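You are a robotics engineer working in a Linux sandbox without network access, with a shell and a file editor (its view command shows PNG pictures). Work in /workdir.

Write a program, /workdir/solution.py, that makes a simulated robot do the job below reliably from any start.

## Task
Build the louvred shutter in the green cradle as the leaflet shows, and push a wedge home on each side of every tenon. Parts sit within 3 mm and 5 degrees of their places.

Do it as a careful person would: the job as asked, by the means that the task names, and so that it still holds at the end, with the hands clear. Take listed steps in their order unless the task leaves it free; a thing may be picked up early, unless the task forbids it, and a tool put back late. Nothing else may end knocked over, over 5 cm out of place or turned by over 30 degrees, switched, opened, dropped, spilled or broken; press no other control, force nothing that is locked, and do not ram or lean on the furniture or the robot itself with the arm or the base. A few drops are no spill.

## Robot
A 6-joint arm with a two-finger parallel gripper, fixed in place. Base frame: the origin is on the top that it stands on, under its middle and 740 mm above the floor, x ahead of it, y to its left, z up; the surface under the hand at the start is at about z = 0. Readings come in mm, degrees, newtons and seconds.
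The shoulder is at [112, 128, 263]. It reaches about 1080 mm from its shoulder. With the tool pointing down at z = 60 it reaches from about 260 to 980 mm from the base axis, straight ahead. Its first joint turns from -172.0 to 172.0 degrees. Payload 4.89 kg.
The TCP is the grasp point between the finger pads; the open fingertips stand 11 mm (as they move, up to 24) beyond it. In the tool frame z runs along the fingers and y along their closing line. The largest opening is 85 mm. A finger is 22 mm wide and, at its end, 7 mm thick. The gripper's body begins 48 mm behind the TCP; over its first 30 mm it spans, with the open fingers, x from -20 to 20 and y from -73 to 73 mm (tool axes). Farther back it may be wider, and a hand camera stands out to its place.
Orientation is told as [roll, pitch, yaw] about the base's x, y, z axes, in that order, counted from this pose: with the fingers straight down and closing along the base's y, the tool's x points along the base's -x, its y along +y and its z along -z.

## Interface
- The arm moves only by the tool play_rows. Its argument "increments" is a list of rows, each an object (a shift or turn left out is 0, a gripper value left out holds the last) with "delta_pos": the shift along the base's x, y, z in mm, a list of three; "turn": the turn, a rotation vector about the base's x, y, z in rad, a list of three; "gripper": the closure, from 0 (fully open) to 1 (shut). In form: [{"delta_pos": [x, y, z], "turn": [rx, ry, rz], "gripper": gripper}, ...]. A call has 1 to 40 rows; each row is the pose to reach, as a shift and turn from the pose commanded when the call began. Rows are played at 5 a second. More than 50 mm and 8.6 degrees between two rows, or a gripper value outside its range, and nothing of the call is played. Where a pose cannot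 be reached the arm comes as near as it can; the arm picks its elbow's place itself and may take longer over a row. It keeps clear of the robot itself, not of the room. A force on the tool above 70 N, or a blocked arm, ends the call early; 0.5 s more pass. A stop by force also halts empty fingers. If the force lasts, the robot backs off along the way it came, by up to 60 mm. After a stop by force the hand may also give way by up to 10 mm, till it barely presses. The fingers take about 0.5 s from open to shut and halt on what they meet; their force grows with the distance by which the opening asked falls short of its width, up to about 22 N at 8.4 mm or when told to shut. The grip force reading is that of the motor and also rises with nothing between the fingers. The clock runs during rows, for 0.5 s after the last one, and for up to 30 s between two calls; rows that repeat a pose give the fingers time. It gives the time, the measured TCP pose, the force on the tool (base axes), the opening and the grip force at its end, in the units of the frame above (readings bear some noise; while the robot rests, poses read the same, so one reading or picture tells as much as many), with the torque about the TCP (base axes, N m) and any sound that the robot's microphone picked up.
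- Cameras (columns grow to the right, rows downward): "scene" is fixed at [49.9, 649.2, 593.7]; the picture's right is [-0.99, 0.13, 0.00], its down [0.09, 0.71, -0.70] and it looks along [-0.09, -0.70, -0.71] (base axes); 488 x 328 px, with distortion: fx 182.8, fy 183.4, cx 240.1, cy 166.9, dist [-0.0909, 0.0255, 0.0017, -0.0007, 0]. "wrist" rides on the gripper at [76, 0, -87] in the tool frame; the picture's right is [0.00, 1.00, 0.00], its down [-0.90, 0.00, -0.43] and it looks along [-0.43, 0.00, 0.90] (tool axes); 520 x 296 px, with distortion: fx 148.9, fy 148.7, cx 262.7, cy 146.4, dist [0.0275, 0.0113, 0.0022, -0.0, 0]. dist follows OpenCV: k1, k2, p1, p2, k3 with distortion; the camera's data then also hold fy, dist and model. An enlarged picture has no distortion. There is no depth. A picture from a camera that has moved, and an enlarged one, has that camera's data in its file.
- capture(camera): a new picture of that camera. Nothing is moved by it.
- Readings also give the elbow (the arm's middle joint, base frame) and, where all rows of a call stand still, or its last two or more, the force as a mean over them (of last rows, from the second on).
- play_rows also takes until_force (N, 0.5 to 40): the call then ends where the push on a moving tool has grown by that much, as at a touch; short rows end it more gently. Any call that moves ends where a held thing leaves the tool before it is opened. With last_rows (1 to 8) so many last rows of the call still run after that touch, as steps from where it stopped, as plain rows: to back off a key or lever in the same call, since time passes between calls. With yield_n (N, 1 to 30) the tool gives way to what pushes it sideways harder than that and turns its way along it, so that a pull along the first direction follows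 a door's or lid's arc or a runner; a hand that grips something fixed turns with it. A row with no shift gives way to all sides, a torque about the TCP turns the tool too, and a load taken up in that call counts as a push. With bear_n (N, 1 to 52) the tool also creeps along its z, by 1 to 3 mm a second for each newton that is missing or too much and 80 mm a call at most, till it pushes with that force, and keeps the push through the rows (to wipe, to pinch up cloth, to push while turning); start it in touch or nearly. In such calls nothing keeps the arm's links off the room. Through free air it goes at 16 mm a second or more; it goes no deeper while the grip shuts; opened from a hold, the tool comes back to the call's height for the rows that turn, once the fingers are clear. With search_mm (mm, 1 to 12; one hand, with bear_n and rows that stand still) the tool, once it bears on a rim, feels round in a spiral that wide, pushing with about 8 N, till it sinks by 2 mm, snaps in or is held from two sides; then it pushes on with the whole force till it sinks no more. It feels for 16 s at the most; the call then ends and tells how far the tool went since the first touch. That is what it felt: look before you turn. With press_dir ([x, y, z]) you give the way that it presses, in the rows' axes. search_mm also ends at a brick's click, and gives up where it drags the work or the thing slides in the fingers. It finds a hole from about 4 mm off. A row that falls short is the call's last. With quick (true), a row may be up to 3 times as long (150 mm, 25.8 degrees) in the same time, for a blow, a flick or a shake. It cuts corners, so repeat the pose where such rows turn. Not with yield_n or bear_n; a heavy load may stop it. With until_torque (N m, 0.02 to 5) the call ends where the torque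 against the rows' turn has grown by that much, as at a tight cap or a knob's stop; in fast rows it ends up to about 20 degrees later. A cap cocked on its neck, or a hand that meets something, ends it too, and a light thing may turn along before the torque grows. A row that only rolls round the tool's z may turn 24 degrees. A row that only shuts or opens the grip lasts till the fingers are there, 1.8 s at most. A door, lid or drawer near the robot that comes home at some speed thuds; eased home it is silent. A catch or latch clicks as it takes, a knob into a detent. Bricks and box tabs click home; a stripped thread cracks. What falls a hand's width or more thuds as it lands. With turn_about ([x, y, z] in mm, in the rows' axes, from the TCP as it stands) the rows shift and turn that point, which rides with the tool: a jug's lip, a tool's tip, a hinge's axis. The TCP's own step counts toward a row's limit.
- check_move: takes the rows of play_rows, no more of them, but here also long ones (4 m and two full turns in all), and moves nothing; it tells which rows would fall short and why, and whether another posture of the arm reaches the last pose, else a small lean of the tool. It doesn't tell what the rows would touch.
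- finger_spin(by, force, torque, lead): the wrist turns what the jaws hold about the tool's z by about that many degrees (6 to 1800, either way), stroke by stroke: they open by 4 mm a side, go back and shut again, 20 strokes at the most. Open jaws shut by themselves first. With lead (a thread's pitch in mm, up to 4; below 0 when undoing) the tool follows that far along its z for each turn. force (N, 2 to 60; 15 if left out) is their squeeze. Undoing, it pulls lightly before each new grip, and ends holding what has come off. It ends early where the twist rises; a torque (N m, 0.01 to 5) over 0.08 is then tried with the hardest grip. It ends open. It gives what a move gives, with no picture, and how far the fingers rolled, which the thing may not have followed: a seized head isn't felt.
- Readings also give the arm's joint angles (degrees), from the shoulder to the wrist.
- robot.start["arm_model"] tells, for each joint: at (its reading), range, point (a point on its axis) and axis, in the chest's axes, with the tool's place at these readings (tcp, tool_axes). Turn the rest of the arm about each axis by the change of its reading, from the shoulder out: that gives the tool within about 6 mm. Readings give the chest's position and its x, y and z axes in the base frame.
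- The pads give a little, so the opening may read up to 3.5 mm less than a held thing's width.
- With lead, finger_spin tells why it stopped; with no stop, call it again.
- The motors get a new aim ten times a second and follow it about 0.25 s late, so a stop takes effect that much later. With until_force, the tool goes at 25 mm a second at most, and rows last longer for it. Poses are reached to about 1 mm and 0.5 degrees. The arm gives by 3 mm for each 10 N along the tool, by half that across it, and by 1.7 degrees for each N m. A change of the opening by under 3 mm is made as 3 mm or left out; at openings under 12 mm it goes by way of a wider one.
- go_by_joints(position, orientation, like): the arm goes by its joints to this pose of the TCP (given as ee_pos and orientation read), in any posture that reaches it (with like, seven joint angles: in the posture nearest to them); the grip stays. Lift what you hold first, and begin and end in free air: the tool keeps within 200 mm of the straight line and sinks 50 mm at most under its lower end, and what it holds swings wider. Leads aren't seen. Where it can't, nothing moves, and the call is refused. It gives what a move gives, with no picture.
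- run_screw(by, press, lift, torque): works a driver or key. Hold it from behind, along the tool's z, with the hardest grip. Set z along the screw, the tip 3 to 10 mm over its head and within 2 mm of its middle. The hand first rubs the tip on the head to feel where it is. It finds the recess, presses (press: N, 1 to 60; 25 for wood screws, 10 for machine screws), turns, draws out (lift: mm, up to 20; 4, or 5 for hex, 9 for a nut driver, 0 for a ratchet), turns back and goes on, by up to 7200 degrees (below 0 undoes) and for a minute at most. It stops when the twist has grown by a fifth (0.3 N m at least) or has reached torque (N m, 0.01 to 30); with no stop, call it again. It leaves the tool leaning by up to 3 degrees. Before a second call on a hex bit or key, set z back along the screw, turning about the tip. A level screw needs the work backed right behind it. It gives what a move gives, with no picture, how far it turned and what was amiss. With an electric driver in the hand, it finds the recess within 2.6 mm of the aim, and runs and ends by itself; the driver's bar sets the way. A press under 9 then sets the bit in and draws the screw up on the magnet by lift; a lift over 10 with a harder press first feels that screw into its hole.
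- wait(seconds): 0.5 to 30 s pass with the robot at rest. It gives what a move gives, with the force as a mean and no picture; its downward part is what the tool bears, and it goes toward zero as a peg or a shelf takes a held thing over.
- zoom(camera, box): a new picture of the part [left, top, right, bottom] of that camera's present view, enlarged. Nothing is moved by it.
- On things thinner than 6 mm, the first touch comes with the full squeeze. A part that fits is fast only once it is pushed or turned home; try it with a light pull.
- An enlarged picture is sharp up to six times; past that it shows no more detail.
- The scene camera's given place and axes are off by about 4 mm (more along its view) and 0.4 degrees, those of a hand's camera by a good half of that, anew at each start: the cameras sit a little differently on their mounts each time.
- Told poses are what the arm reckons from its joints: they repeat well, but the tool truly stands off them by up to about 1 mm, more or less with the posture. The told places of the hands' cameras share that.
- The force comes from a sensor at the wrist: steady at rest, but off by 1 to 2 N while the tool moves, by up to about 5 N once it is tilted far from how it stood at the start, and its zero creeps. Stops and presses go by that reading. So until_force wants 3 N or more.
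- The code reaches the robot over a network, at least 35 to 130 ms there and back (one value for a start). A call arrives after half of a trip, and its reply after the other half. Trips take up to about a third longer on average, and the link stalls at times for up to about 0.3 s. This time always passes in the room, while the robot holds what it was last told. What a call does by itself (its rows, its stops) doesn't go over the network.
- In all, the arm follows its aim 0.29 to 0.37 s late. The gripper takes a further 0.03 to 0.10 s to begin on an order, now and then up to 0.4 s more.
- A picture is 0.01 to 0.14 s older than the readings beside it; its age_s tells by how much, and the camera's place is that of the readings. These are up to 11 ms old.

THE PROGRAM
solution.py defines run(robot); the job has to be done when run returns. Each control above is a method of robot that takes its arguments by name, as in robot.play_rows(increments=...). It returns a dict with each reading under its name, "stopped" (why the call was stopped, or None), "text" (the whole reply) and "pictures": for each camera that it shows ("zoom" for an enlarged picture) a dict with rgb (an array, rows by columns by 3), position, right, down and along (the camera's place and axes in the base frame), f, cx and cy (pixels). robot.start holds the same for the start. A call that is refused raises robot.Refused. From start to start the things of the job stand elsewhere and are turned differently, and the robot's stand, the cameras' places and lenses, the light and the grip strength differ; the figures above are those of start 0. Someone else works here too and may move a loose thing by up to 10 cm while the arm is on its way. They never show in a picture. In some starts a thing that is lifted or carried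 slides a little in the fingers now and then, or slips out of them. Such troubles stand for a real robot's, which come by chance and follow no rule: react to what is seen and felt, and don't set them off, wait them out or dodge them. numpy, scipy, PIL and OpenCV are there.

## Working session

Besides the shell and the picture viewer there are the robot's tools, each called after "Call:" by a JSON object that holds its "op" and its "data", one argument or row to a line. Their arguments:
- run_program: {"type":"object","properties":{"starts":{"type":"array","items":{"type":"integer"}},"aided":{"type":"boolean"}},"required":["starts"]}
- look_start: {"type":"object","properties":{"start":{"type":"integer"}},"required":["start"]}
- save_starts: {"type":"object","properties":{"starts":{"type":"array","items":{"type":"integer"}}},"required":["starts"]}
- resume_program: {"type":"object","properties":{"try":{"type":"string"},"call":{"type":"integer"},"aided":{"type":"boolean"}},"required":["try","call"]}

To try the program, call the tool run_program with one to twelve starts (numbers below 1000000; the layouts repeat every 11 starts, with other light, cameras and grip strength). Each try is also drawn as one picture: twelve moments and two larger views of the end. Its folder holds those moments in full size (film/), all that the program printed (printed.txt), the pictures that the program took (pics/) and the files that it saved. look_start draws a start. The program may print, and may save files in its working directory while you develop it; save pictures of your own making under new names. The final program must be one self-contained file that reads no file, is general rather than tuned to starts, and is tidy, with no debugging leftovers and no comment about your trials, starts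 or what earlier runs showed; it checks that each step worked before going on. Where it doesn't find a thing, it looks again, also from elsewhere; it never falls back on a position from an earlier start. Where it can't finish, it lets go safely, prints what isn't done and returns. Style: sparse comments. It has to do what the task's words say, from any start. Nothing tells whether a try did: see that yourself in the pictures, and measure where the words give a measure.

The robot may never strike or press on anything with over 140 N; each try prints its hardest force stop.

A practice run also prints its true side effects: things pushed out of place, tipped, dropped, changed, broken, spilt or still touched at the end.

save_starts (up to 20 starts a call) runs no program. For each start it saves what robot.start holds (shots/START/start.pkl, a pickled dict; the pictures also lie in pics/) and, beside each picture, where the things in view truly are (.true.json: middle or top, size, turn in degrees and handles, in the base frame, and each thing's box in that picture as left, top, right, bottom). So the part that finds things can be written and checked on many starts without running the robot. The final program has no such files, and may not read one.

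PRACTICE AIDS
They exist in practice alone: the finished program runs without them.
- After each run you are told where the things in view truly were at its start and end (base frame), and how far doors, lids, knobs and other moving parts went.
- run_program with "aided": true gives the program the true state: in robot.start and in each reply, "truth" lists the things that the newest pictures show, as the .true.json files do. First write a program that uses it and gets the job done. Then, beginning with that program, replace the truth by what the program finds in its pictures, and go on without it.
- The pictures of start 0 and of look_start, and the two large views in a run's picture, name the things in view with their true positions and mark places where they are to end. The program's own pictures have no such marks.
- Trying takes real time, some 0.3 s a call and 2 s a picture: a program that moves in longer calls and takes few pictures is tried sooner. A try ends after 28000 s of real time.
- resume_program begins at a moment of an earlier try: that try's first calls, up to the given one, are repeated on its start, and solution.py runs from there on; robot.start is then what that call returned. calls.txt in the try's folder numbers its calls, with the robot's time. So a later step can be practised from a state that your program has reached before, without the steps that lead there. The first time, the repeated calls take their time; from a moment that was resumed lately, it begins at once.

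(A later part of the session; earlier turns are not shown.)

```bash
cd /workdir/dev && wc -l *.py | tail -80 && cat mk.sh && cat a_geom.py b_arm.py
```

```text
   244 a_geom.py
   133 b_arm.py
    45 ba.py
    47 base0.py
    64 c_kit.py
   128 c_parts.py
    15 ck.py
   171 d_find.py
   152 d_fit.py
    33 dbg.py
    18 e1.py
    22 e10.py
    12 e11.py
    15 e12.py
    33 e2.py
    21 e3.py
    29 e4.py
    11 e5.py
    24 e6.py
    96 e7.py
    29 e8.py
    37 e9.py
   160 e_plan.py
   230 e_scout.py
   239 f_hand.py
    21 fake.py
   106 g_job.py
    44 lib.py
    21 off.py
    34 replay.py
    15 rp.py
  1551 sol024.py
     9 sv.py
    14 t1.py
    24 t10.py
    43 t11.py
    24 t12.py
     4 t13.py
    15 t14.py
    38 t15.py
    11 t16.py
    11 t17.py
    24 t18.py
    10 t19.py
     9 t2.py
    12 t20.py
     3 t21.py
    11 t22.py
     8 t23.py
    15 t24.py
    10 t25.py
     4 t26.py
     9 t27.py
    18 t28.py
     8 t29.py
    31 t3.py
    22 t30.py
    11 t31.py
    10 t32.py
     8 t33.py
    14 t34.py
    16 t35.py
    26 t36.py
    10 t37.py
    31 t38.py
    20 t39.py
    29 t4.py
    11 t40.py
    18 t41.py
    25 t5.py
    22 t6.py
    38 t7.py
    12 t8.py
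    12 t9.py
    16 truths.py
     1 w_world.py
    18 y_dev.py
    25 z_log.py
  4560 total
#!/bin/bash
# mk.sh extra...  -> solution.py with logger
cd /workdir/dev; cat a_geom.py b_arm.py c_kit.py c_parts.py d_fit.py d_find.py e_plan.py e_scout.py f_hand.py g_job.py y_dev.py "$@" z_log.py > ../solution.py; python3 -m py_compile ../solution.py && echo built
"""Builds the louvred shutter: lower stile, slats, rails, upper stile, wedges."""
import itertools

import cv2
import numpy as np
from scipy import ndimage
from scipy.spatial.transform import Rotation

# ---------------------------------------------------------------- geometry

X, Y, Z = np.eye(3)
DOWN = np.diag([-1.0, 1.0, -1.0])
CORNERS = np.array(list(itertools.product((-1.0, 1.0), repeat=3)))


def vec(*values):
    return np.array(values, float)


def norm(v):
    return float(np.linalg.norm(v))


def unit(v):
    return np.asarray(v, float) / max(norm(v), 1e-12)


def cross(a, b):
    return vec(a[1] * b[2] - a[2] * b[1], a[2] * b[0] - a[0] * b[2], a[0] * b[1] - a[1] * b[0])


def exp_rot(w):
    return cv2.Rodrigues(np.array(w, float))[0]


def log_rot(R):
    return Rotation.from_matrix(R).as_rotvec()


def rot(axis, degrees):
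    return exp_rot(unit(axis) * np.radians(degrees))


def angle(a, b):
    return float(np.degrees(np.arccos(np.clip(unit(a) @ unit(b), -1, 1))))


def heading(v):
    return float(np.degrees(np.arctan2(v[1], v[0])))


def pose(p=(0, 0, 0), R=None):
    T = np.eye(4)
    T[:3, 3] = p
    if R is not None:
        T[:3, :3] = R
    return T


def level(x, y, z, yaw=0.0):
    return pose((x, y, z), rot(Z, yaw))


def inv(T):
    return pose(-T[:3, :3].T @ T[:3, 3], T[:3, :3].T)


def apply(T, points):
    return np.asarray(points, float) @ T[:3, :3].T + T[:3, 3]


def shifted(T, d):
    return pose(T[:3, 3] + d, T[:3, :3])


def turned(T, R, about):
    return pose(about + R @ (T[:3, 3] - about), R @ T[:3, :3])


def apart(A, B):
    """Distance (mm) and angle (degrees) between two poses."""
    cosine = (np.trace(A[:3, :3].T @ B[:3, :3]) - 1) / 2
    return norm(A[:3, 3] - B[:3, 3]), float(np.degrees(np.arccos(np.clip(cosine, -1, 1))))


def between(A, B, step=45.0, turn=8.0):
    """Evenly spaced poses after A, up to B."""
    d, w = B[:3, 3] - A[:3, 3], log_rot(B[:3, :3] @ A[:3, :3].T)
    n = max(1, int(np.ceil(max(norm(d) / step, np.degrees(norm(w)) / turn))))
    return [pose(A[:3, 3] + d * k / n, exp_rot(w * k / n) @ A[:3, :3]) for k in range(1, n + 1)]


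class Boxes:
    """A set of oriented boxes: centres, axes (as columns) and half sizes."""

    def __init__(self, centres=(), axes=(), halves=()):
        self.c = np.array(centres, float).reshape(-1, 3)
        self.a = np.array(axes, float).reshape(-1, 3, 3)
        self.h = np.array(halves, float).reshape(-1, 3)

    @staticmethod
    def spans(*spans):
        s = np.array(spans, float).reshape(-1, 3, 2)
        return Boxes(s.mean(2), [np.eye(3)] * len(s), np.abs(s[..., 1] - s[..., 0]) / 2)

    @staticmethod
    def join(sets):
        sets = list(sets) + [Boxes()]
        return Boxes(*(np.concatenate([getattr(s, k) for s in sets]) for k in "cah"))

    def __add__(self, other):
        return Boxes.join([self, other])

    def at(self, T):
        return Boxes(apply(T, self.c), T[:3, :3] @ self.a, self.h)

    def __getitem__(self, which):
        return Boxes(self.c[which], self.a[which], self.h[which])

    def grown(self, by):
        return Boxes(self.c, self.a, self.h + by)

    def corners(self):
        return self.c[:, None] + np.einsum("nij,nkj->nki", self.a, CORNERS * self.h[:, None])

    def gap(self, other, far=40.0):
        """A lower bound on the distance between the sets (separating axes), at most far."""
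        if not len(self.c) or not len(other.c):
            return far
        reach = [np.einsum("nij,nj->ni", np.abs(s.a), s.h) for s in (self, other)]
        d = other.c[None] - self.c[:, None]
        i, j = np.nonzero((np.abs(d) - reach[0][:, None] - reach[1][None]).max(2) < far)
        if not len(i):
            return far
        a, b = self.a[i].transpose(0, 2, 1), other.a[j].transpose(0, 2, 1)
        mixed = np.cross(a[:, :, None], b[:, None]).reshape(-1, 9, 3)
        length = np.linalg.norm(mixed, axis=2, keepdims=True)
        mixed = np.where(length > 1e-3, mixed / np.maximum(length, 1e-3), a[:, :1])
        axes = np.concatenate([a, b, mixed], 1)
        room = (np.abs(axes @ d[i, j][..., None]) - np.abs(axes @ self.a[i]) @ self.h[i][..., None]
                - np.abs(axes @ other.a[j]) @ other.h[j][..., None])
        return min(far, float(room.max(1).min()))

    def hide(self, eye, points, slack=0.6):
        """Which of the points lie behind a box, seen from the eye."""
        if not len(self.c) or not len(points):
            return np.zeros(len(points), bool)
        rays = points - eye
        length = np.linalg.norm(rays, axis=1)
        d = (rays / length[:, None]) @ self.a
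        d = np.where(np.abs(d) < 1e-9, 1e-9, d)
        o = np.einsum("nij,ni->nj", self.a, eye - self.c)[:, None]
        one, two = (-self.h[:, None] - o) / d, (self.h[:, None] - o) / d
        near, far = np.minimum(one, two).max(2), np.maximum(one, two).min(2)
        return ((near < far) & (near > 0) & (near < length - slack)).any(0)


# ---------------------------------------------------------------- the robot's shape

SHOULDER = vec(60, 0, 263)
UPPER_ARM, FOREARM, SIDE, WRIST, HAND = 425.0, 392.0, 134.0, 100.0, 242.1
JOINT_LOW = vec(-165, -90, 9, -62, 14, -172)
JOINT_HIGH = vec(165, 108, 161, 268, 166, 172)
FULL_OPENING = 85.0
LENS = pose((75.75, 0, -87), np.array([[0, 1, 0], [-0.90261, 0, -0.43046], [-0.43046, 0, 0.90261]]).T)
STAND = Boxes.spans((-145, 145, -215, 145, 78, 102), (-125, 125, -125, 125, 0, 78))
TRUNK = Boxes.spans((0, 120, -60, 60, 100, 330), (-140, -90, -215, -165, 100, 1200))
# How far the upper arm may lean back, by the first joint's angle, before the elbow meets the mast.
MAST_FIRST = (5, 20, 30, 40, 55, 70, 80, 90, 100, 110, 130, 165)
MAST_LEAN = (-90, -26, -20, -16.5, -15, -13, -10, -7, -3, 0, 4, 8)


def joints_for(T):
    """Joint angles (degrees) for a tool pose, elbow up; None where it is out of range."""
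    t = T[:3, 2]
    w = T[:3, 3] - HAND * t - SHOULDER
    rho = np.hypot(w[0], w[1])
    if rho <= SIDE + 1:
        return None
    q1 = np.arctan2(w[1], w[0]) - np.arcsin(SIDE / rho)
    out, left = vec(np.cos(q1), np.sin(q1), 0), vec(-np.sin(q1), np.cos(q1), 0)
    a = unit(cross(t, left))
    w = w - WRIST * a
    r, z = w @ out, w[2]
    bend = (r * r + z * z - UPPER_ARM ** 2 - FOREARM ** 2) / (2 * UPPER_ARM * FOREARM)
    if abs(bend) > 1:
        return None
    q3 = np.arccos(bend)
    q2 = np.arctan2(r, z) - np.arctan2(FOREARM * np.sin(q3), UPPER_ARM + FOREARM * bend)
    q4 = (q2 + q3 - np.arctan2(-a[2], a @ out) + 1.33) % (2 * np.pi) - 1.33
    q6 = np.arctan2(-cross(t, a) @ T[:3, 0], -a @ T[:3, 0])
    q = np.degrees([q1, q2, q3, q4, np.arccos(np.clip(t @ left, -1, 1)), q6])
    return q if (q >= JOINT_LOW).all() and (q <= JOINT_HIGH).all() else None


def arm_frames(q):
    """The tool's pose and the arm's links (as boxes) at these joint angles."""
    q1, q2, q3, q4, q5, q6 = np.radians(q)
    out, left = vec(np.cos(q1), np.sin(q1), 0), vec(-np.sin(q1), np.cos(q1), 0)
    upper, fore = (out * np.sin(b) + Z * np.cos(b) for b in (q2, q2 + q3))
    a = out * np.cos(q2 + q3 - q4) - Z * np.sin(q2 + q3 - q4)
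    t = cross(left, a) * np.sin(q5) + left * np.cos(q5)
    x = -a * np.cos(q6) - cross(t, a) * np.sin(q6)
    elbow = SHOULDER + UPPER_ARM * upper
    wrist = elbow + FOREARM * fore
    neck = wrist + SIDE * left + WRIST * a
    links = [(SHOULDER + 138 * left + upper * 212, upper, left, (275, 58, 58)),
             (elbow + 7 * left + fore * 196, fore, left, (240, 48, 48)),
             (wrist + 40 * left, left, a, (92, 42, 42)),
             (neck - 55 * a, a, left, (100, 42, 42)),
             (neck + 25 * t, t, a, (80, 42, 42))]
    boxes = Boxes([k[0] for k in links], [np.array([k[1], k[2], cross(k[1], k[2])]).T for k in links],
                  [k[3] for k in links])
    return pose(neck + HAND * t, np.array([x, cross(t, x), t]).T), boxes


def tip_reach(width):
    """How far the fingertips stand beyond the TCP."""
    return np.sqrt(57.5 ** 2 - (width / 2 - 5.7) ** 2) - 33.0


def finger_boxes(width):
    tip, h = tip_reach(width), width / 2
    steps = [(11, 7.5, 0, 38), (8, 15.5, 6, 14), (8, 19, 14, 24), (11, 25, 24, 38), (20, 31, 38, 58)]
    return Boxes.spans(*[(-x, x, s * h, s * (h + y), tip - a, tip - b) for s in (-1, 1) for x, y, a, b in steps])


def palm_boxes(width):
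    wide = 62 + 11 * width / FULL_OPENING
    return Boxes.spans((-20, 20, -wide, wide, -95, tip_reach(width) - 58), (-39, 39, -44, 44, -145, -72),
                       (35, 104, -24, 24, -132, -78), (-62, -35, -20, 20, -128, -72))


def hand_boxes(width):
    return finger_boxes(width) + palm_boxes(width)


def self_clear(q, links, hand):
    """Whether the arm and hand keep off the robot itself."""
    if q[1] < np.interp(q[0], MAST_FIRST, MAST_LEAN):
        return False
    return ((hand + links[2:]).gap(links[:1] + TRUNK, 25) >= 20 and hand.gap(links[1:2], 25) >= 15
            and hand.gap(STAND, 25) >= 8)


# ---------------------------------------------------------------- pictures and motion


class Trouble(Exception):
    """A step did not work; it may be tried again."""


def tool_turn(yaw, pitch=0.0, roll=0.0):
    return rot(Z, yaw) @ rot(Y, pitch) @ rot(X, roll) @ DOWN


class Picture:
    """An undistorted picture. Its camera rides on the mount, so it gains from later calibration."""

    def __init__(self, data, arm=None):
        self.f, self.centre = data["f"], vec(data["cx"], data["cy"])
        self.rgb = np.ascontiguousarray(data["rgb"])
        self.size = vec(self.rgb.shape[1], self.rgb.shape[0])
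        if "dist" in data:
            seen = np.array([[self.f, 0, data["cx"]], [0, data["fy"], data["cy"]], [0, 0, 1]])
            ideal = np.array([[self.f, 0, data["cx"]], [0, self.f, data["cy"]], [0, 0, 1]])
            self.rgb = cv2.undistort(self.rgb, seen, np.array(data["dist"], float), None, ideal)
        u, _, v = np.linalg.svd(np.array([data["right"], data["down"], data["along"]]).T)
        self.told = pose(data["position"], u @ v)
        self.arm = arm
        self.tool = self.told @ inv(LENS) if arm else None
        self.hand = hand_boxes(arm.width).at(self.tool) if arm else Boxes()
        self.body = arm_frames(arm.q)[1][:2] + STAND + TRUNK if arm else Boxes()
        self.cache = {}

    @property
    def camera(self):
        return self.told @ self.arm.mount if self.arm else self.told

    @property
    def eye(self):
        return self.camera[:3, 3]

    def project(self, points):
        """Pixels and depths of points."""
        local = apply(inv(self.camera), points)
        depth = np.maximum(local[..., 2], 1.0)
        return self.centre + self.f * local[..., :2] / depth[..., None], local[..., 2]

    def rays(self, pixels):
        flat = (np.asarray(pixels, float) - self.centre) / self.f
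        return np.concatenate([flat, np.ones_like(flat[..., :1])], -1) @ self.camera[:3, :3].T

    def on_plane(self, pixels, z):
        rays = self.rays(pixels)
        return self.eye + rays * ((z - self.eye[2]) / np.minimum(rays[..., 2:], -1e-3))

    def holds(self, points, border=2):
        pixels, depth = self.project(points)
        return (depth > 20) & (pixels >= border).all(-1) & (pixels <= self.size - 1 - border).all(-1)


class Arm:
    """The robot's controls in terms of poses, with the last readings."""

    def __init__(self, robot):
        self.robot = robot
        self.mount, self.bias = np.eye(4), np.eye(4)
        self.lens = robot.start["pictures"]["wrist"]
        self.read(robot.start)
        # Poses are counted as the wrist camera's place tells them.
        tool = Picture(self.lens, self).tool
        self.bias = pose(tool[:3, 3] - self.T[:3, 3], tool[:3, :3] @ self.T[:3, :3].T)
        self.read(robot.start)
        self.aim, self.opening = self.T.copy(), FULL_OPENING

    def read(self, reply):
        roll, pitch, yaw = reply["orientation"]
        self.T = pose(self.bias[:3, 3] + reply["ee_pos"], self.bias[:3, :3] @ tool_turn(yaw, pitch, roll))
        self.q = np.array(reply["joint angles"], float)[[0, 1, 3, 4, 5, 6]]
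        self.force = np.array(reply["contact_force"], float)
        self.torque = np.array(reply["ft_torque"], float)
        self.width = max(0.0, float(reply["gripper_width"]))
        self.squeeze = float(reply["grip_force"])
        self.stopped = reply["stopped"]
        self.short = "out of reach" in reply["text"]

    def rows(self, path):
        closure = float(np.clip(1 - self.opening / FULL_OPENING, 0, 1))
        return [{"delta_pos": (T[:3, 3] - self.aim[:3, 3]).tolist(),
                 "turn": log_rot(T[:3, :3] @ self.aim[:3, :3].T).tolist(), "gripper": closure} for T in path]

    def play(self, path, opening=None, **options):
        """Plays poses as rows; False if the move ended early."""
        if opening is not None:
            self.opening = opening
        dense = []
        for T in path:
            dense += between(dense[-1] if dense else self.aim, T, 49.0, 8.5)
        while dense:
            count = min(len(dense), 40)
            count = next((k for k in range(1, count) if apart(self.aim, dense[k])[1] > 170), count)
            chunk, dense = dense[:count], dense[count:]
            self.read(self.robot.play_rows(increments=self.rows(chunk), **options))
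            if self.stopped or self.short:
                self.aim = self.T.copy()
                return False
            self.aim = chunk[-1]
        return True

    def wait(self, seconds=0.5):
        self.read(self.robot.wait(seconds=seconds))

    def pixels(self, points):
        """Where the points show in the wrist camera's whole view."""
        lens = self.lens
        local = apply(inv(self.T @ LENS @ self.mount), np.reshape(points, (-1, 3)))
        flat = np.clip(local[:, :2] / np.maximum(local[:, 2:], 20), -2, 2)
        r2 = (flat ** 2).sum(1, keepdims=True)
        return vec(lens["cx"], lens["cy"]) + lens["f"] * flat * (1 + lens["dist"][0] * r2 + lens["dist"][1] * r2 ** 2)

    def picture(self, points, border=1.1):
        """An enlarged wrist picture that holds the points."""
        pixels, size = self.pixels(points), vec(*self.lens["rgb"].shape[1::-1])
        half = size / 2 * np.clip((border * np.ptp(pixels, axis=0) / size).max(), 1 / 6, 0.9)
        middle = np.clip((pixels.min(0) + pixels.max(0)) / 2, half, size - half)
        box = [int(round(v)) for v in (*(middle - half), *(middle + half))]
        return Picture(self.robot.zoom(camera="wrist", box=box)["pictures"]["zoom"], self)

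    def mosaic(self, points, zoom):
        """Pictures, enlarged about that much, that hold the points between them."""
        pixels, size = self.pixels(points), vec(*self.lens["rgb"].shape[1::-1])
        seen = ((pixels > 0) & (pixels < size)).all(1)
        points, pixels = points[seen], pixels[seen] - pixels[seen].min(0, initial=np.inf)
        span = pixels.max(0, initial=0) + 1
        tiles = pixels // (span / np.ceil(span * zoom / size)) @ (1, 100)
        return [self.picture(points[tiles == k], 1.15) for k in np.unique(tiles) if (tiles == k).mean() > 0.02]
```

```bash
cd /workdir/dev && cat c_kit.py c_parts.py
```

```text
# ---------------------------------------------------------------- the kit


class Shape:
    """A thing's bulk (boxes), the edges by which it is recognised, and the ways to hold it."""

    def __init__(self, *spans):
        self.solid = Boxes.spans(*spans)
        self.edges = np.zeros((0, 5, 3))
        self.turns, self.grasps, self.hulls = [np.eye(4)], [], []
        self.foot = vec(0, 0, self.solid.corners()[..., 2].min(initial=0))
        self.rests, self.size = [pose(-self.foot)], np.abs(self.solid.corners()).max(initial=0)

    def add(self, T, a, b, one, two, dark=(0, 0, 0)):
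        """An edge from a to b between two faces (their normals); dark points into a hole."""
        edge = np.vstack([apply(T, [a, b]), np.array([one, two, dark], float) @ T[:3, :3].T])
        self.edges = np.concatenate([self.edges, edge[None]])

    def loft(self, *rings):
        """A body through rectangles (z, half x, half y), from the lowest up."""
        loops = [ring(hx, hy, z) for z, hx, hy in rings]
        self.hulls.append(np.vstack(loops))
        T, faces = np.eye(4), [[-Z] * 4]
        for low, high in zip(loops, loops[1:]):
            faces.append([unit(cross(low[k] - low[k - 1], high[k] - low[k])) for k in range(4)])
            if low[0, 2] != high[0, 2]:
                for k in range(4):
                    self.add(T, low[k - 1], high[k - 1], faces[-1][k - 1], faces[-1][k])
        faces.append([Z] * 4)
        for loop, below, above in zip(loops, faces, faces[1:]):
            for k in range(4):
                self.add(T, loop[k - 1], loop[k], below[k], above[k])
        return self

    def holes(self, places, hx, hy, dark=True):
        for T in places:
            loop = ring(hx, hy, 0)
            for k in range(4):
                self.add(T, loop[k - 1], loop[k], Z, Z, -unit(loop[k - 1] + loop[k]) * dark)
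        return self

    def include(self, other, T):
        self.solid += other.solid.at(T)
        edges = other.edges @ T[:3, :3].T
        edges[:, :2] += T[:3, 3]
        self.edges = np.concatenate([self.edges, edges])
        return self

    def plate(self, outline, z):
        """The upper edges of an upright body with this outline (anticlockwise)."""
        loop = [vec(x, y, z) for x, y in outline]
        for k in range(len(loop)):
            self.add(np.eye(4), loop[k - 1], loop[k], Z, unit(cross(loop[k] - loop[k - 1], Z)))
        return self


def ring(hx, hy, z):
    return np.array([(hx, hy, z), (-hx, hy, z), (-hx, -hy, z), (hx, -hy, z)], float)


def outline(x0, x1, y0, y1):
    return [(x1, y1), (x0, y1), (x0, y0), (x1, y0)]


def block(hx, hy, hz):
    return Shape((-hx, hx, -hy, hy, -hz, hz)).loft((-hz, hx, hy), (hz, hx, hy))


def cradle_shape():
    sides = list(itertools.product((-1, 1), repeat=2))
    shape = Shape((-173, 173, -75, 75, 0, PLATE), *[(s * 106, s * 171.5, t * 18, t * 33.3, PLATE, 31.3) for s, t in sides],
                  *[(s * 161.5, s * 171.5, -33, 33, PLATE, 31.3) for s in (-1, 1)])
    shape.plate(outline(-173, 173, -75, 75), PLATE)
    for s, (c, z) in itertools.product((-1, 1), ((0, 29.6), (1.8, 32))):
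        half = [(172.5 - c, 34 - c), (105.3 + c, 34 - c), (105.3 + c, 17.6 + c), (160.8 + c, 17.6 + c)]
        shape.plate([(s * x, s * y) for x, y in half + [(x, -y) for x, y in half[::-1]]], z)
    return shape


def board_shape(racks, holes, hx, hy):
    shape = Shape((-125, 125, -165, 165, 0, BOARD), *[(x0, x1, -y, y, BOARD, RACK) for x0, x1, y in racks])
    for x0, x1, y in racks:
        shape.plate(outline(x0, x1, -y, y), RACK)
    return shape.plate(outline(-125, 125, -165, 165), BOARD).holes([level(x, y, RACK) for x, y in holes], hx, hy)


def leaflet_shape():
    shape = Shape(*[(-211, 211, 25 * k, 195, 0, 44 * k) for k in range(1, 7)])
    slope = pose((0, 0, 2), rot(X, 60.3))
    shape.solid += Boxes.spans((-211, 211, -3, 305, -30, 0.5)).at(slope)
    return shape.holes([slope @ pose((0, 151.5, 0))], 210.5, 151.5, dark=False)


PLATE, BOARD, RACK = 14.0, 8.0, 22.0
MORTISES = (-138.0, 0.0, 138.0)
SLOTS = (-105.0, -81.0, -57.0, -33.0, 33.0, 57.0, 81.0, 105.0)
SLAT_PLACES = [(x, y) for x in (-70.0, -2.0) for y in (-120.0, -40.0, 40.0, 120.0)]
RAIL_PLACES = [(80.0, y) for y in (-110.0, 0.0, 110.0)]
WEDGE_PLACES = [(71.0, y) for y in range(-125, 126, 50)]

CRADLE, LEAFLET = cradle_shape(), leaflet_shape()
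SLAT_BOARD = board_shape([(-97, 25, 144.5), (53, 89, 144)], WEDGE_PLACES, 6.2, 3.5)
STILE_BOARD = board_shape([(52, 108, 140)], RAIL_PLACES, 10.2, 6.2)
LOWER = block(160, 17, 15).holes([level(x, 0, 15) for x in MORTISES], 10.15, 6.25)
LOWER.holes([level(x, 0, 15, 45) for x in SLOTS], 16.15, 3.7)
UPPER = block(160, 17, 15).holes([level(x, 0, 15) for x in MORTISES], 17.65, 6.3)
SLAT = Shape((-16, 16, -3.5, 3.5, -55.5, 55.5))
SLAT.loft((-55.5, 15, 2.5), (-54.5, 16, 3.5), (54.5, 16, 3.5), (55.5, 15, 2.5))
RAIL = Shape((-18, 18, -17, 17, -53.5, 36.5), (-10, 10, -6, 6, -66.5, 66.5))
RAIL.loft((-66.5, 9, 5), (-65.5, 10, 6), (-53.5, 10, 6)).loft((-53.5, 18, 17), (36.5, 18, 17))
RAIL.loft((36.5, 10, 6), (64.7, 10, 6), (66.3, 8.5, 4.5))
WEDGE = Shape((-4, 4, -6, 6, 6, 17), (-3, 3, -6, 6, -6, 6), (-2.3, 2.3, -6, 6, -17, -6))
WEDGE.loft((-17, 2.2, 5.8), (17, 4.65, 5.8))
SLAT.turns = [np.eye(4), pose(R=rot(Y, 180))]
for _side in (1, -1):
    SLAT.rests += [pose(3.5 * Z, rot(X, 90 * _side))]
    RAIL.rests += [pose(17 * Z, rot(X, 90 * _side)), pose(18 * Z, rot(Y, 90 * _side))]
    WEDGE.rests += [pose(5.8 * Z, rot(X, 90 * _side)), pose(3.4 * Z, rot(Y, 85.9 * _side))]
BOARDS = {SLAT_BOARD: (SLAT, [level(x, y, BOARD + 55.5) for x, y in SLAT_PLACES]),
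          STILE_BOARD: (RAIL, [level(x, y, RACK + 53.5) for x, y in RAIL_PLACES])}
KIT = {LOWER: 1, UPPER: 1, RAIL: 3, SLAT: 8, WEDGE: 6}
NAMES = {LOWER: "lower stile", UPPER: "upper stile", RAIL: "rail", SLAT: "slat", WEDGE: "wedge"}


class Grasp:
    """A way to hold a part: the tool's pose in its frame, with the fingers leaning about their closing line.

    A skewed grasp comes in askew, for parts at the end of the arm's reach."""

    def __init__(self, closing, width, tip, lean, cost, skew=0.0, length=Z, up=Z):
        along = rot(closing, lean) @ -up
        self.width, self.skew, self.cost = width, skew, cost + abs(lean) / 2 + 3 * abs(skew)
        self.tool = pose(tip - tip_reach(width) * along, np.array([cross(closing, along), closing, along]).T)
        self.pads = pose(tip - 8 * along, np.array([cross(closing, up), closing, up]).T)
        self.pick = turned(self.tool, rot(length, skew), self.pads[:3, 3])
        self.lean = lean


def pinches(closing, width, points, bite, leans, cost=0.0, skews=(0,), length=Z):
    """Grasps whose fingertips reach by the bite past one of the points."""
    return [Grasp(s * closing, width, point + bite * rot(s * closing, lean) @ -Z, lean, cost + 3 * k, skew, length)
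            for k, point in enumerate(points) for lean in leans for s in (1, -1) for skew in skews]


def low_tip(closing, lean, up, down):
    """Where the fingertips' middle is, from the corner of theirs that is farthest down."""
    edge = cross(closing, rot(closing, lean) @ up)
    return -11 * edge * np.sign(round(edge @ down, 6))


def nips(closing, width, heights, reach):
    """Grasps for a thin part that lies flat: the pads' low corners reach that far past its axis."""
    grasps = []
    for z, s, lean in itertools.product(heights, (1, -1), both(38, 45, 52, 62, 72, 90, 110, 130)):
        down = unit(rot(s * closing, lean) @ -Z * (1, 1, 0))
        tip = z * Z + reach * down + low_tip(s * closing, lean, Z, down)
        grasps.append(Grasp(s * closing, width, tip, lean, 8 + heights[0] - z))
    return grasps


def tenon_grasps(closing, width, shoulder):
    """Grasps by a tenon, with the fingers just clear of its shoulder."""
    out = np.sign(shoulder)
    return [Grasp(s * closing, width, (shoulder + out * (2 + 11 * np.sin(np.radians(abs(slant))))) * Z
                  + 5 * rot(s * closing, slant) @ -Z * out * (1, 1, 0), slant, 70, up=out * Z)
            for s in (1, -1) for slant in both(35, 50, 65, 90)]


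def spans(width, up, reach):
    """Grasps from end to end, to take a lying part out of a narrow place."""
    ways = [(0, side) for side in [0] + both(3, 5.5, 8)] + [(lean, 0) for lean in both(20, 35, 50)]
    return [Grasp(s * Z, width, side * cross(Z, up) - t * reach * up + low_tip(s * Z, lean, t * up, -t * up),
                  lean, 60 + 2 * abs(side), up=t * up) for s in (1, -1) for t in (1, -1) for lean, side in ways]


def both(*values):
    return [s * v for v in values for s in (1, -1)]


LEANS = [0] + both(12, 25, 38, 45, 52)
SKEWS = [0] + both(6, 12, 17)
LOWER.grasps = UPPER.grasps = pinches(Y, 34, [(x, 0, 3) for x in (0, 14, -14)], 11, LEANS[:5], 0, SKEWS, X)
SLAT.grasps = pinches(X, 32, [(0, y, 44) for y in (0, 4, -4, 7, -7)], 9, LEANS[:7]) + nips(X, 32, (46, 20), 2.2)
for _closing, _width in ((Y, 34), (X, 36)):
    RAIL.grasps += pinches(_closing, _width, [(0, 0, 24)], 10, LEANS, _width - 34)
    RAIL.grasps += pinches(_closing, _width, [(0, 0, -6)], 8, both(65, 78, 90, 102, 115, 130), 0, SKEWS)
for _shoulder in (-53.5, 36.5):
    RAIL.grasps += tenon_grasps(X, 20, _shoulder) + tenon_grasps(Y, 12, _shoulder)
WEDGE.grasps = (pinches(Y, 11.6, [(0, 0, 11)], 4, LEANS) + pinches(X, 8.6, [(0, 0, 11)], 4, LEANS, 25)
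                + nips(Y, 11.6, (12, 9), 3.0) + nips(X, 8.6, (12,), 4.5) + spans(34, X, 2.2) + spans(34, Y, 4))
```

```bash
cd /workdir/dev && cat d_fit.py d_find.py
```

```text
# ---------------------------------------------------------------- fitting shapes to pictures


def freedom(frame, shifts, turns):
    """Twists about the frame's origin, one for each free axis, as large as they are in doubt."""
    twists = [np.r_[s * frame[:3, k], 0, 0, 0] for k, s in enumerate(shifts) if s]
    for k, s in enumerate(turns):
        if s:
            w = np.radians(s) * frame[:3, k]
            twists.append(np.r_[cross(frame[:3, 3], w), w])
    return np.array(twists).reshape(-1, 6)


def resting(T, shift, turn, rise=0.0, tip=0.0):
    return freedom(pose(T[:3, 3]), (shift, shift, rise), (tip, tip, turn))


def twisted(T, twist):
    v, w = twist[:3], twist[3:]
    return pose(T[:3, 3] + v + cross(w, T[:3, 3]), exp_rot(w) @ T[:3, :3])


def edge_points(shape, T, picture, others):
    """Visible points along the shape's edges, with their edge's direction and number."""
    edges = shape.edges
    a, b = apply(T, edges[:, 0]), apply(T, edges[:, 1])
    sight = picture.eye - (a + b) / 2
    distance = np.linalg.norm(sight, axis=1)
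    facing = np.einsum("nij,nj->ni", edges[:, 2:4] @ T[:3, :3].T, sight / distance[:, None])
    pixels = np.linalg.norm(picture.project(a)[0] - picture.project(b)[0], axis=1)
    counts = np.where((facing.max(1) > 0.04) & (pixels > 5), np.clip(pixels / 7, 1, 40), 0).astype(int)
    which = np.repeat(np.arange(len(edges)), counts)
    share = np.concatenate([(np.arange(n) + 0.8) / (n + 0.6) for n in counts])
    points = a[which] + (b - a)[which] * share[:, None]
    seen = picture.holds(points, 4)
    seen[seen] = ~(shape.solid.grown(-0.4).at(T) + others + picture.hand.grown(1.5)).hide(picture.eye, points[seen])
    which = which[seen]
    along = (b - a)[which] / np.linalg.norm(b - a, axis=1)[which, None]
    return points[seen], along, edges[which, 4] @ T[:3, :3].T, which


class Sighting:
    """The contrast steps that a picture shows across a shape's predicted edges."""

    def __init__(self, shape, T, picture, others, twists, spread):
        points, along, dark, which = edge_points(shape, T, picture, others)
        self.count = len(points)
        if not self.count:
            return
        camera = picture.camera
        pixels, depth = picture.project(points)
        tangent = picture.project(points + 0.1 * along)[0] - pixels
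        tangent /= np.maximum(np.linalg.norm(tangent, axis=1, keepdims=True), 1e-9)
        self.normal = normal = np.c_[-tangent[:, 1], tangent[:, 0]]
        local = np.c_[normal * picture.f, -((pixels - picture.centre) * normal).sum(1)] / depth[:, None]
        slope = local @ camera[:3, :3].T
        self.by_twist = np.c_[slope, np.cross(points, slope)] @ twists.T
        self.by_mount = -np.c_[local, np.cross(apply(inv(camera), points), local)]
        self.scale = picture.f / depth
        self.weight = np.minimum(1.0, 5.0 / np.bincount(which)[which])
        self.points, self.pixels, self.which = points, pixels, which

        reach = int(np.clip(spread * np.linalg.norm(self.by_twist, axis=1).max() + 5, 6, 70))
        steps = np.arange(-reach, reach + 0.1, 0.5)
        if "smooth" not in picture.cache:
            picture.cache["smooth"] = cv2.GaussianBlur(picture.rgb.astype(np.float32), (0, 0), 0.6)
        profile = 0
        for side in (-1.5, 0, 1.5):
            at = ((pixels + side * tangent)[:, None] + normal[:, None] * steps[:, None]).astype(np.float32)
            profile = profile + cv2.remap(picture.cache["smooth"], at[..., 0], at[..., 1], cv2.INTER_CUBIC,
                                          borderMode=cv2.BORDER_REPLICATE) / 3
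        change = 2 * ndimage.gaussian_filter1d(profile, 1.4, axis=1, order=1, mode="nearest")
        size = np.linalg.norm(change, axis=2)
        darker = -np.sign(change.sum(2))
        strength = size / (size + 4 + 0.04 * profile.mean(2))
        strength[darker * np.sign((slope * dark).sum(1))[:, None] < 0] = 0
        left, middle, right = size[:, :-2], size[:, 1:-1], size[:, 2:]
        strength = np.where((middle > left) & (middle >= right), strength[:, 1:-1], 0) ** 2
        offset = steps[1:-1] + 0.25 * (left - right) / np.minimum(left - 2 * middle + right, -1e-6)
        best = np.argsort(-strength, axis=1)[:, :3 + reach // 8]
        self.offset, self.strength, self.darker = (np.take_along_axis(v, best, 1).astype(np.float32)
                                                   for v in (offset, strength, darker[:, 1:-1]))

    def match(self, predicted, width):
        miss = (self.offset - predicted[..., None].astype(np.float32)) / np.float32(width)
        return self.strength * np.exp(-0.5 * miss * miss)


class Fit:
    """A shape's pose from its edges in pictures: T, and support (the share of edges found)."""

    MOUNT_DOUBT = np.r_[2.5, 2.5, 4.0, np.radians([0.25] * 3)]

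    def __init__(self, shape, T, pictures, twists, others=Boxes(), search=True, calibrate=False):
        self.T, self.support, self.count = T, 0.0, 0
        moved = np.zeros(len(twists) + 6 * calibrate)
        for stage in range(0 if search else 1, 4):
            seen = [Sighting(shape, self.T, p, others, twists, (2.5, 0.7, 0.0, 0.0)[stage]) for p in pictures]
            self.seen = seen = [s for s in seen if s.count]
            self.count = sum(s.count for s in seen)
            if self.count < 6:
                self.support = 0.0
                return
            slopes = [np.c_[s.by_twist, s.by_mount * self.MOUNT_DOUBT] if calibrate else s.by_twist for s in seen]
            step = self.settle(seen, slopes, moved, stage) if stage else self.search(seen, slopes)
            moved = moved + step
            if calibrate:
                change = step[-6:] * self.MOUNT_DOUBT
                pictures[0].arm.mount = pictures[0].arm.mount @ pose(change[:3], exp_rot(change[3:]))
            self.T = twisted(T, moved[:len(twists)] @ twists)

    @staticmethod
    def search(seen, slopes):
        """The step within the doubt that brings most edges onto contrast."""
        random, count = np.random.default_rng(0), slopes[0].shape[1]
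        doubt = max(np.sqrt((J ** 2).sum(1).mean()) for J in slopes)
        trials, size = np.vstack([np.zeros(count), 1.2 * random.normal(size=(900, count))]), 0.3
        for _ in range(7):
            width = max(1.2, 0.8 * size * doubt)
            score = sum(s.match(trials @ J.T, width).max(2) @ np.sqrt(s.weight) for s, J in zip(seen, slopes))
            trials = trials[np.argsort(-score * (1 - 0.012 * (trials ** 2).sum(1)))[:20]]
            best = trials[0]
            trials = np.vstack([trials, np.repeat(trials, 15, 0) + size * random.normal(size=(300, count))])
            size *= 0.68
        return best

    def settle(self, seen, slopes, moved, stage):
        """Least squares on the nearest steps. Each picture may be a little bloated and shifted."""
        first = len(moved)
        known = np.r_[moved, np.zeros(3 * len(seen))]
        x = np.zeros_like(known)
        for width in ((3.0, 2.2, 1.6), (1.8, 1.3, 1.0), (1.3, 1.0, 0.9, 0.9))[stage - 1]:
            lhs, rhs, found, total = np.eye(len(x)), -known, 0.0, 0.0
            for k, (s, slope) in enumerate(zip(seen, slopes)):
                J = np.c_[slope, np.zeros((s.count, 3 * len(seen)))]
                if len(seen) > 1:
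                    J[:, first + 3 * k:first + 3 * k + 2] = 0.25 * s.normal * s.scale[:, None]
                match = s.match(J @ x, width + 0.3)
                pick = np.arange(s.count), match.argmax(1)
                J[:, first + 3 * k + 2] = 0.4 * s.darker[pick]
                s.miss = s.offset[pick] - J @ x
                match = s.strength[pick] * np.exp(-0.5 * (s.miss / width) ** 2)
                s.trust = match / (match + 0.12)
                w = s.weight * s.trust * np.sqrt(s.strength[pick]) / 0.5 ** 2
                lhs, rhs = lhs + J.T @ (J * w[:, None]), rhs + J.T @ (w * s.offset[pick])
                found, total = found + np.sqrt(s.weight) @ s.trust, total + np.sqrt(s.weight).sum()
            x = np.linalg.solve(lhs, rhs)
        self.support = found / total
        self.doubt = np.sqrt(np.diag(np.linalg.inv(lhs))[:first])
        return x[:first]


# ---------------------------------------------------------------- finding things by colour

CELL = 5.0


def tints(picture):
    """Logarithms of the red, green and blue."""
    if "tints" not in picture.cache:
        picture.cache["tints"] = np.log(cv2.GaussianBlur(picture.rgb, (0, 0), 0.7) + np.float32(8)).transpose(2, 0, 1)
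    return picture.cache["tints"]


def sample(picture, field, points):
    """The field's values where the points show, and zero where they don't."""
    at = picture.project(points)[0].astype(np.float32)
    return cv2.remap(np.float32(field), at[..., 0], at[..., 1], cv2.INTER_LINEAR) * picture.holds(points)


def find_cradle(pictures):
    """The green plate's rough pose (its y away from the robot), or None."""
    x, y = np.meshgrid(np.arange(-700, 1100, CELL), np.arange(-1000, 1000, CELL))
    grid, evidence = np.dstack([x, y, np.full_like(x, 10)]), 0
    for picture in pictures:
        r, g, b = tints(picture)
        green = (g > r) & (2 * g - r - b > 0.27) & (r > b)
        evidence = evidence + sample(picture, 1.1 * green - 1.0 * (b - r > 0.04) - 0.1, grid)
    evidence = np.float32(np.clip(evidence, -1, 1.3))
    kx, ky = np.meshgrid(*[np.arange(-45, 46) * CELL] * 2)
    best, found = 0.35, None
    for yaw in range(0, 180, 3):
        u, v = np.abs(np.dstack([kx, ky]) @ rot(Z, yaw)[:2, :2]).transpose(2, 0, 1)
        inside = (u < 175) & (v < 75)
        around = (u < 195) & (v < 100) & ~inside
        score = (cv2.filter2D(evidence, -1, np.float32(inside))
                 - 0.5 * cv2.filter2D(np.maximum(evidence, -0.3), -1, np.float32(around))) / inside.sum()
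        if score.max() > best:
            k = np.unravel_index(score.argmax(), score.shape)
            away = (rot(Z, yaw) @ Y) @ grid[k] > 0
            best, found = score.max(), level(x[k], y[k], 0, yaw if away else yaw + 180)
    return found




def hue(picture, shape, cast):
    """How much each pixel looks like the shape's stuff, from -1 to 1; cast is the table's red over blue."""
    r, g, b = tints(picture)
    warm = r - b - cast
    if shape is WEDGE:
        size = int(picture.f * 12 / norm(picture.on_plane(picture.size / 2, 20) - picture.eye)) * 2 + 5
        red = cv2.GaussianBlur(r - g, (0, 0), 0.8)
        ground = cv2.morphologyEx(cv2.GaussianBlur(red, (0, 0), 2), cv2.MORPH_OPEN, np.ones((size, size)))
        field = np.minimum(red - ground - 0.11, red - cast / 3 - 0.2) / 0.06
    elif shape is SLAT:
        field = (warm - 0.65) / 0.12
    elif shape in BOARDS:
        field = (warm - 0.09) / 0.05
    else:
        bright = np.minimum(g - max(np.percentile(g, 99.5), 5.3) + 0.14, warm - 0.03) / 0.05
        field = np.maximum.reduce([(warm * np.exp(r) - 48) / 14, (warm - 0.55) / 0.1, bright])
    return np.clip(field, -1, 1)


def covered(picture, boxes):
    """The pixels that the boxes take up."""
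    u, v = np.meshgrid(*[(np.arange(n // 4) + 0.5) * n / (n // 4) - 0.5 for n in picture.size])
    far = picture.eye + 3000 * picture.rays(np.dstack([u, v])).reshape(-1, 3)
    mask = np.float32(boxes.hide(picture.eye, far).reshape(u.shape))
    return cv2.resize(mask, picture.rgb.shape[1::-1]) > 0.2


class Hunt:
    """Looks for poses in which a shape's stuff shows inside it, and not around it, in all of the pictures."""

    def __init__(self, shape, pictures, cast, known, allowed):
        self.shape, self.pictures, self.allowed = shape, pictures, allowed
        self.random = random = np.random.default_rng(2)
        self.fields = [np.float32(hue(p, shape, cast) * ~covered(p, known.grown(2) + p.hand.grown(3) + p.body))
                       for p in pictures]
        boxes = shape.solid[:1] if shape in BOARDS else shape.solid
        corners, self.margin = boxes.corners(), 3 + boxes.h.max() / 25
        self.reach = np.linalg.norm(corners, axis=2).max()
        which = random.integers(len(boxes.c), size=300)
        spread = random.uniform(-1, 1, (300, 3))
        self.inner = np.vstack([*boxes.grown(-0.8).corners(), (boxes.c[which] + 0.9 * spread * boxes.h[which])[:50]])
        spread[np.arange(300), random.integers(3, size=300)] *= 1e6
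        outer = boxes.c[which] + np.clip(spread, -1, 1) * (boxes.h[which] + self.margin)
        clear = (np.abs(outer[:, None] - boxes.c) - boxes.h).max(2).min(1) > 0.9 * self.margin
        self.outer = outer[clear & ((np.abs(spread[:, 2]) < 1) | (boxes.h[:, 2].max() > 30))][:60]

    def scores(self, poses):
        points = np.vstack([self.inner, self.outer]) @ poses[:, :3, :3].transpose(0, 2, 1) + poses[:, None, :3, 3]
        total, count, least = np.zeros(points.shape[:2]), np.zeros(points.shape[:2]), np.ones(points.shape[:2])
        for picture, field in zip(self.pictures, self.fields):
            near = picture.holds(poses[:, :3, 3], -picture.f * self.reach / 250)
            if near.any():
                values = sample(picture, field, points[near])
                total[near] += values
                count[near] += values != 0
                least[near] = np.where(values != 0, np.minimum(least[near], values), least[near])
        n = len(self.inner)
        inside, around = (total / (count + 0.5))[:, :n].mean(1), (np.maximum(least, 0) * (count > 0))[:, n:].mean(1)
        return inside - 0.8 * around - self.oddness(poses)

    def oddness(self, poses):
        lowest = (poses[:, 2, :3] @ self.inner.T).min(1) + poses[:, 2, 3]
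        return 0.01 * np.maximum(lowest - BOARD - 1, 0) + 0.03 * np.maximum(-lowest, 0) + 2 * ~self.allowed(poses[:, :3, 3])

    def seeds(self, count):
        """Resting poses that touch pixels of the right colour."""
        random, poses = self.random, []
        rests = np.array([[level(0, 0, 0, yaw) @ T for yaw in range(0, 360, 5)] for T in self.shape.rests]).reshape(-1, 4, 4)
        for picture, field in zip(self.pictures, self.fields):
            pixels = np.argwhere(field > 0.2)[:, ::-1]
            pixels = pixels[self.allowed(picture.on_plane(pixels, 20), 40 + self.reach / 2)]
            if len(pixels):
                n = min(count, 8 * len(pixels))
                T = rests[random.integers(len(rests), size=n)]
                T[:, 2, 3] += BOARD * random.integers(2, size=n) * (self.shape not in BOARDS)
                p = np.einsum("nij,nj->ni", T[:, :3, :3], self.inner[random.integers(len(self.inner), size=n)]) + T[:, :3, 3]
                T[:, :3, 3] += picture.on_plane(pixels[random.integers(len(pixels), size=n)], p[:, 2:]) - p
                poses.append(T)
        return np.concatenate(poses + [np.zeros((0, 4, 4))])

    def best(self):
        """The best score and its pose."""
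        poses, free = self.seeds(4000 // len(self.pictures)), self.shape not in BOARDS
        if not len(poses):
            return -1.0, None
        for size, keep in zip(0.65 ** np.arange(8), (60, 40, 30, 20, 12, 8, 6, 6)):
            kept = []
            for T in poses[np.argsort(-self.scores(poses))[:400]]:
                if len(kept) < keep and all(np.abs((T - K)[:3] * (*[self.reach] * 3, 1)).max() > size * self.reach / 4 for K in kept):
                    kept.append(T)
            poses = np.repeat(kept, 20, 0)
            steps = size * self.random.normal(size=(len(poses), 6)) * (np.arange(len(poses)) % 20 > 0)[:, None]
            steps *= self.random.random(steps.shape) < 0.6
            poses[:, :3, :3] = Rotation.from_rotvec(steps[:, :3] * (0.05 * free, 0.05 * free, 0.25)).as_matrix() @ poses[:, :3, :3]
            poses[:, :3, 3] += steps[:, 3:] * (self.reach / 5, self.reach / 5, 4 * free)
        scores = self.scores(poses)
        return scores.max(), poses[scores.argmax()]

    def strike(self, T):
        """Takes the shape at this pose out of the pictures."""
        for picture, field in zip(self.pictures, self.fields):
            field[covered(picture, self.shape.solid.grown(self.margin).at(T))] = 0


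class Match(Hunt):
    """A hunt round one place, where the shape's outline has to cover its stuff."""

    def __init__(self, shape, pictures, cast, known, T):
        radius = 28 + shape.size / 5
        super().__init__(shape, pictures, cast, known,
                         lambda p, margin=0: np.linalg.norm(p - T[:3, 3], axis=-1) < radius + margin)
        for picture, field in zip(pictures, self.fields):
            field[(field > 0) & ~covered(picture, shape.solid.grown(radius).at(T))] = 0

    def scores(self, poses):
        gain, total = np.zeros(len(poses)), 1.0
        for picture, field in zip(self.pictures, self.fields):
            small = cv2.resize(field, None, fx=0.5, fy=0.5, interpolation=cv2.INTER_AREA)
            total += np.maximum(small, 0).sum()
            hulls = [picture.project(hull @ poses[:, :3, :3].transpose(0, 2, 1) + poses[:, None, :3, 3])[0]
                     for hull in self.shape.hulls]
            for k, outlines in enumerate(zip(*[np.int32(4 * hull - 2) for hull in hulls])):
                mask = np.zeros(small.shape, np.uint8)
                for points in outlines:
                    cv2.fillConvexPoly(mask, cv2.convexHull(points), 1, shift=3)
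                gain[k] += cv2.mean(small, mask)[0] * cv2.countNonZero(mask)
        return gain / total - self.oddness(poses)
```

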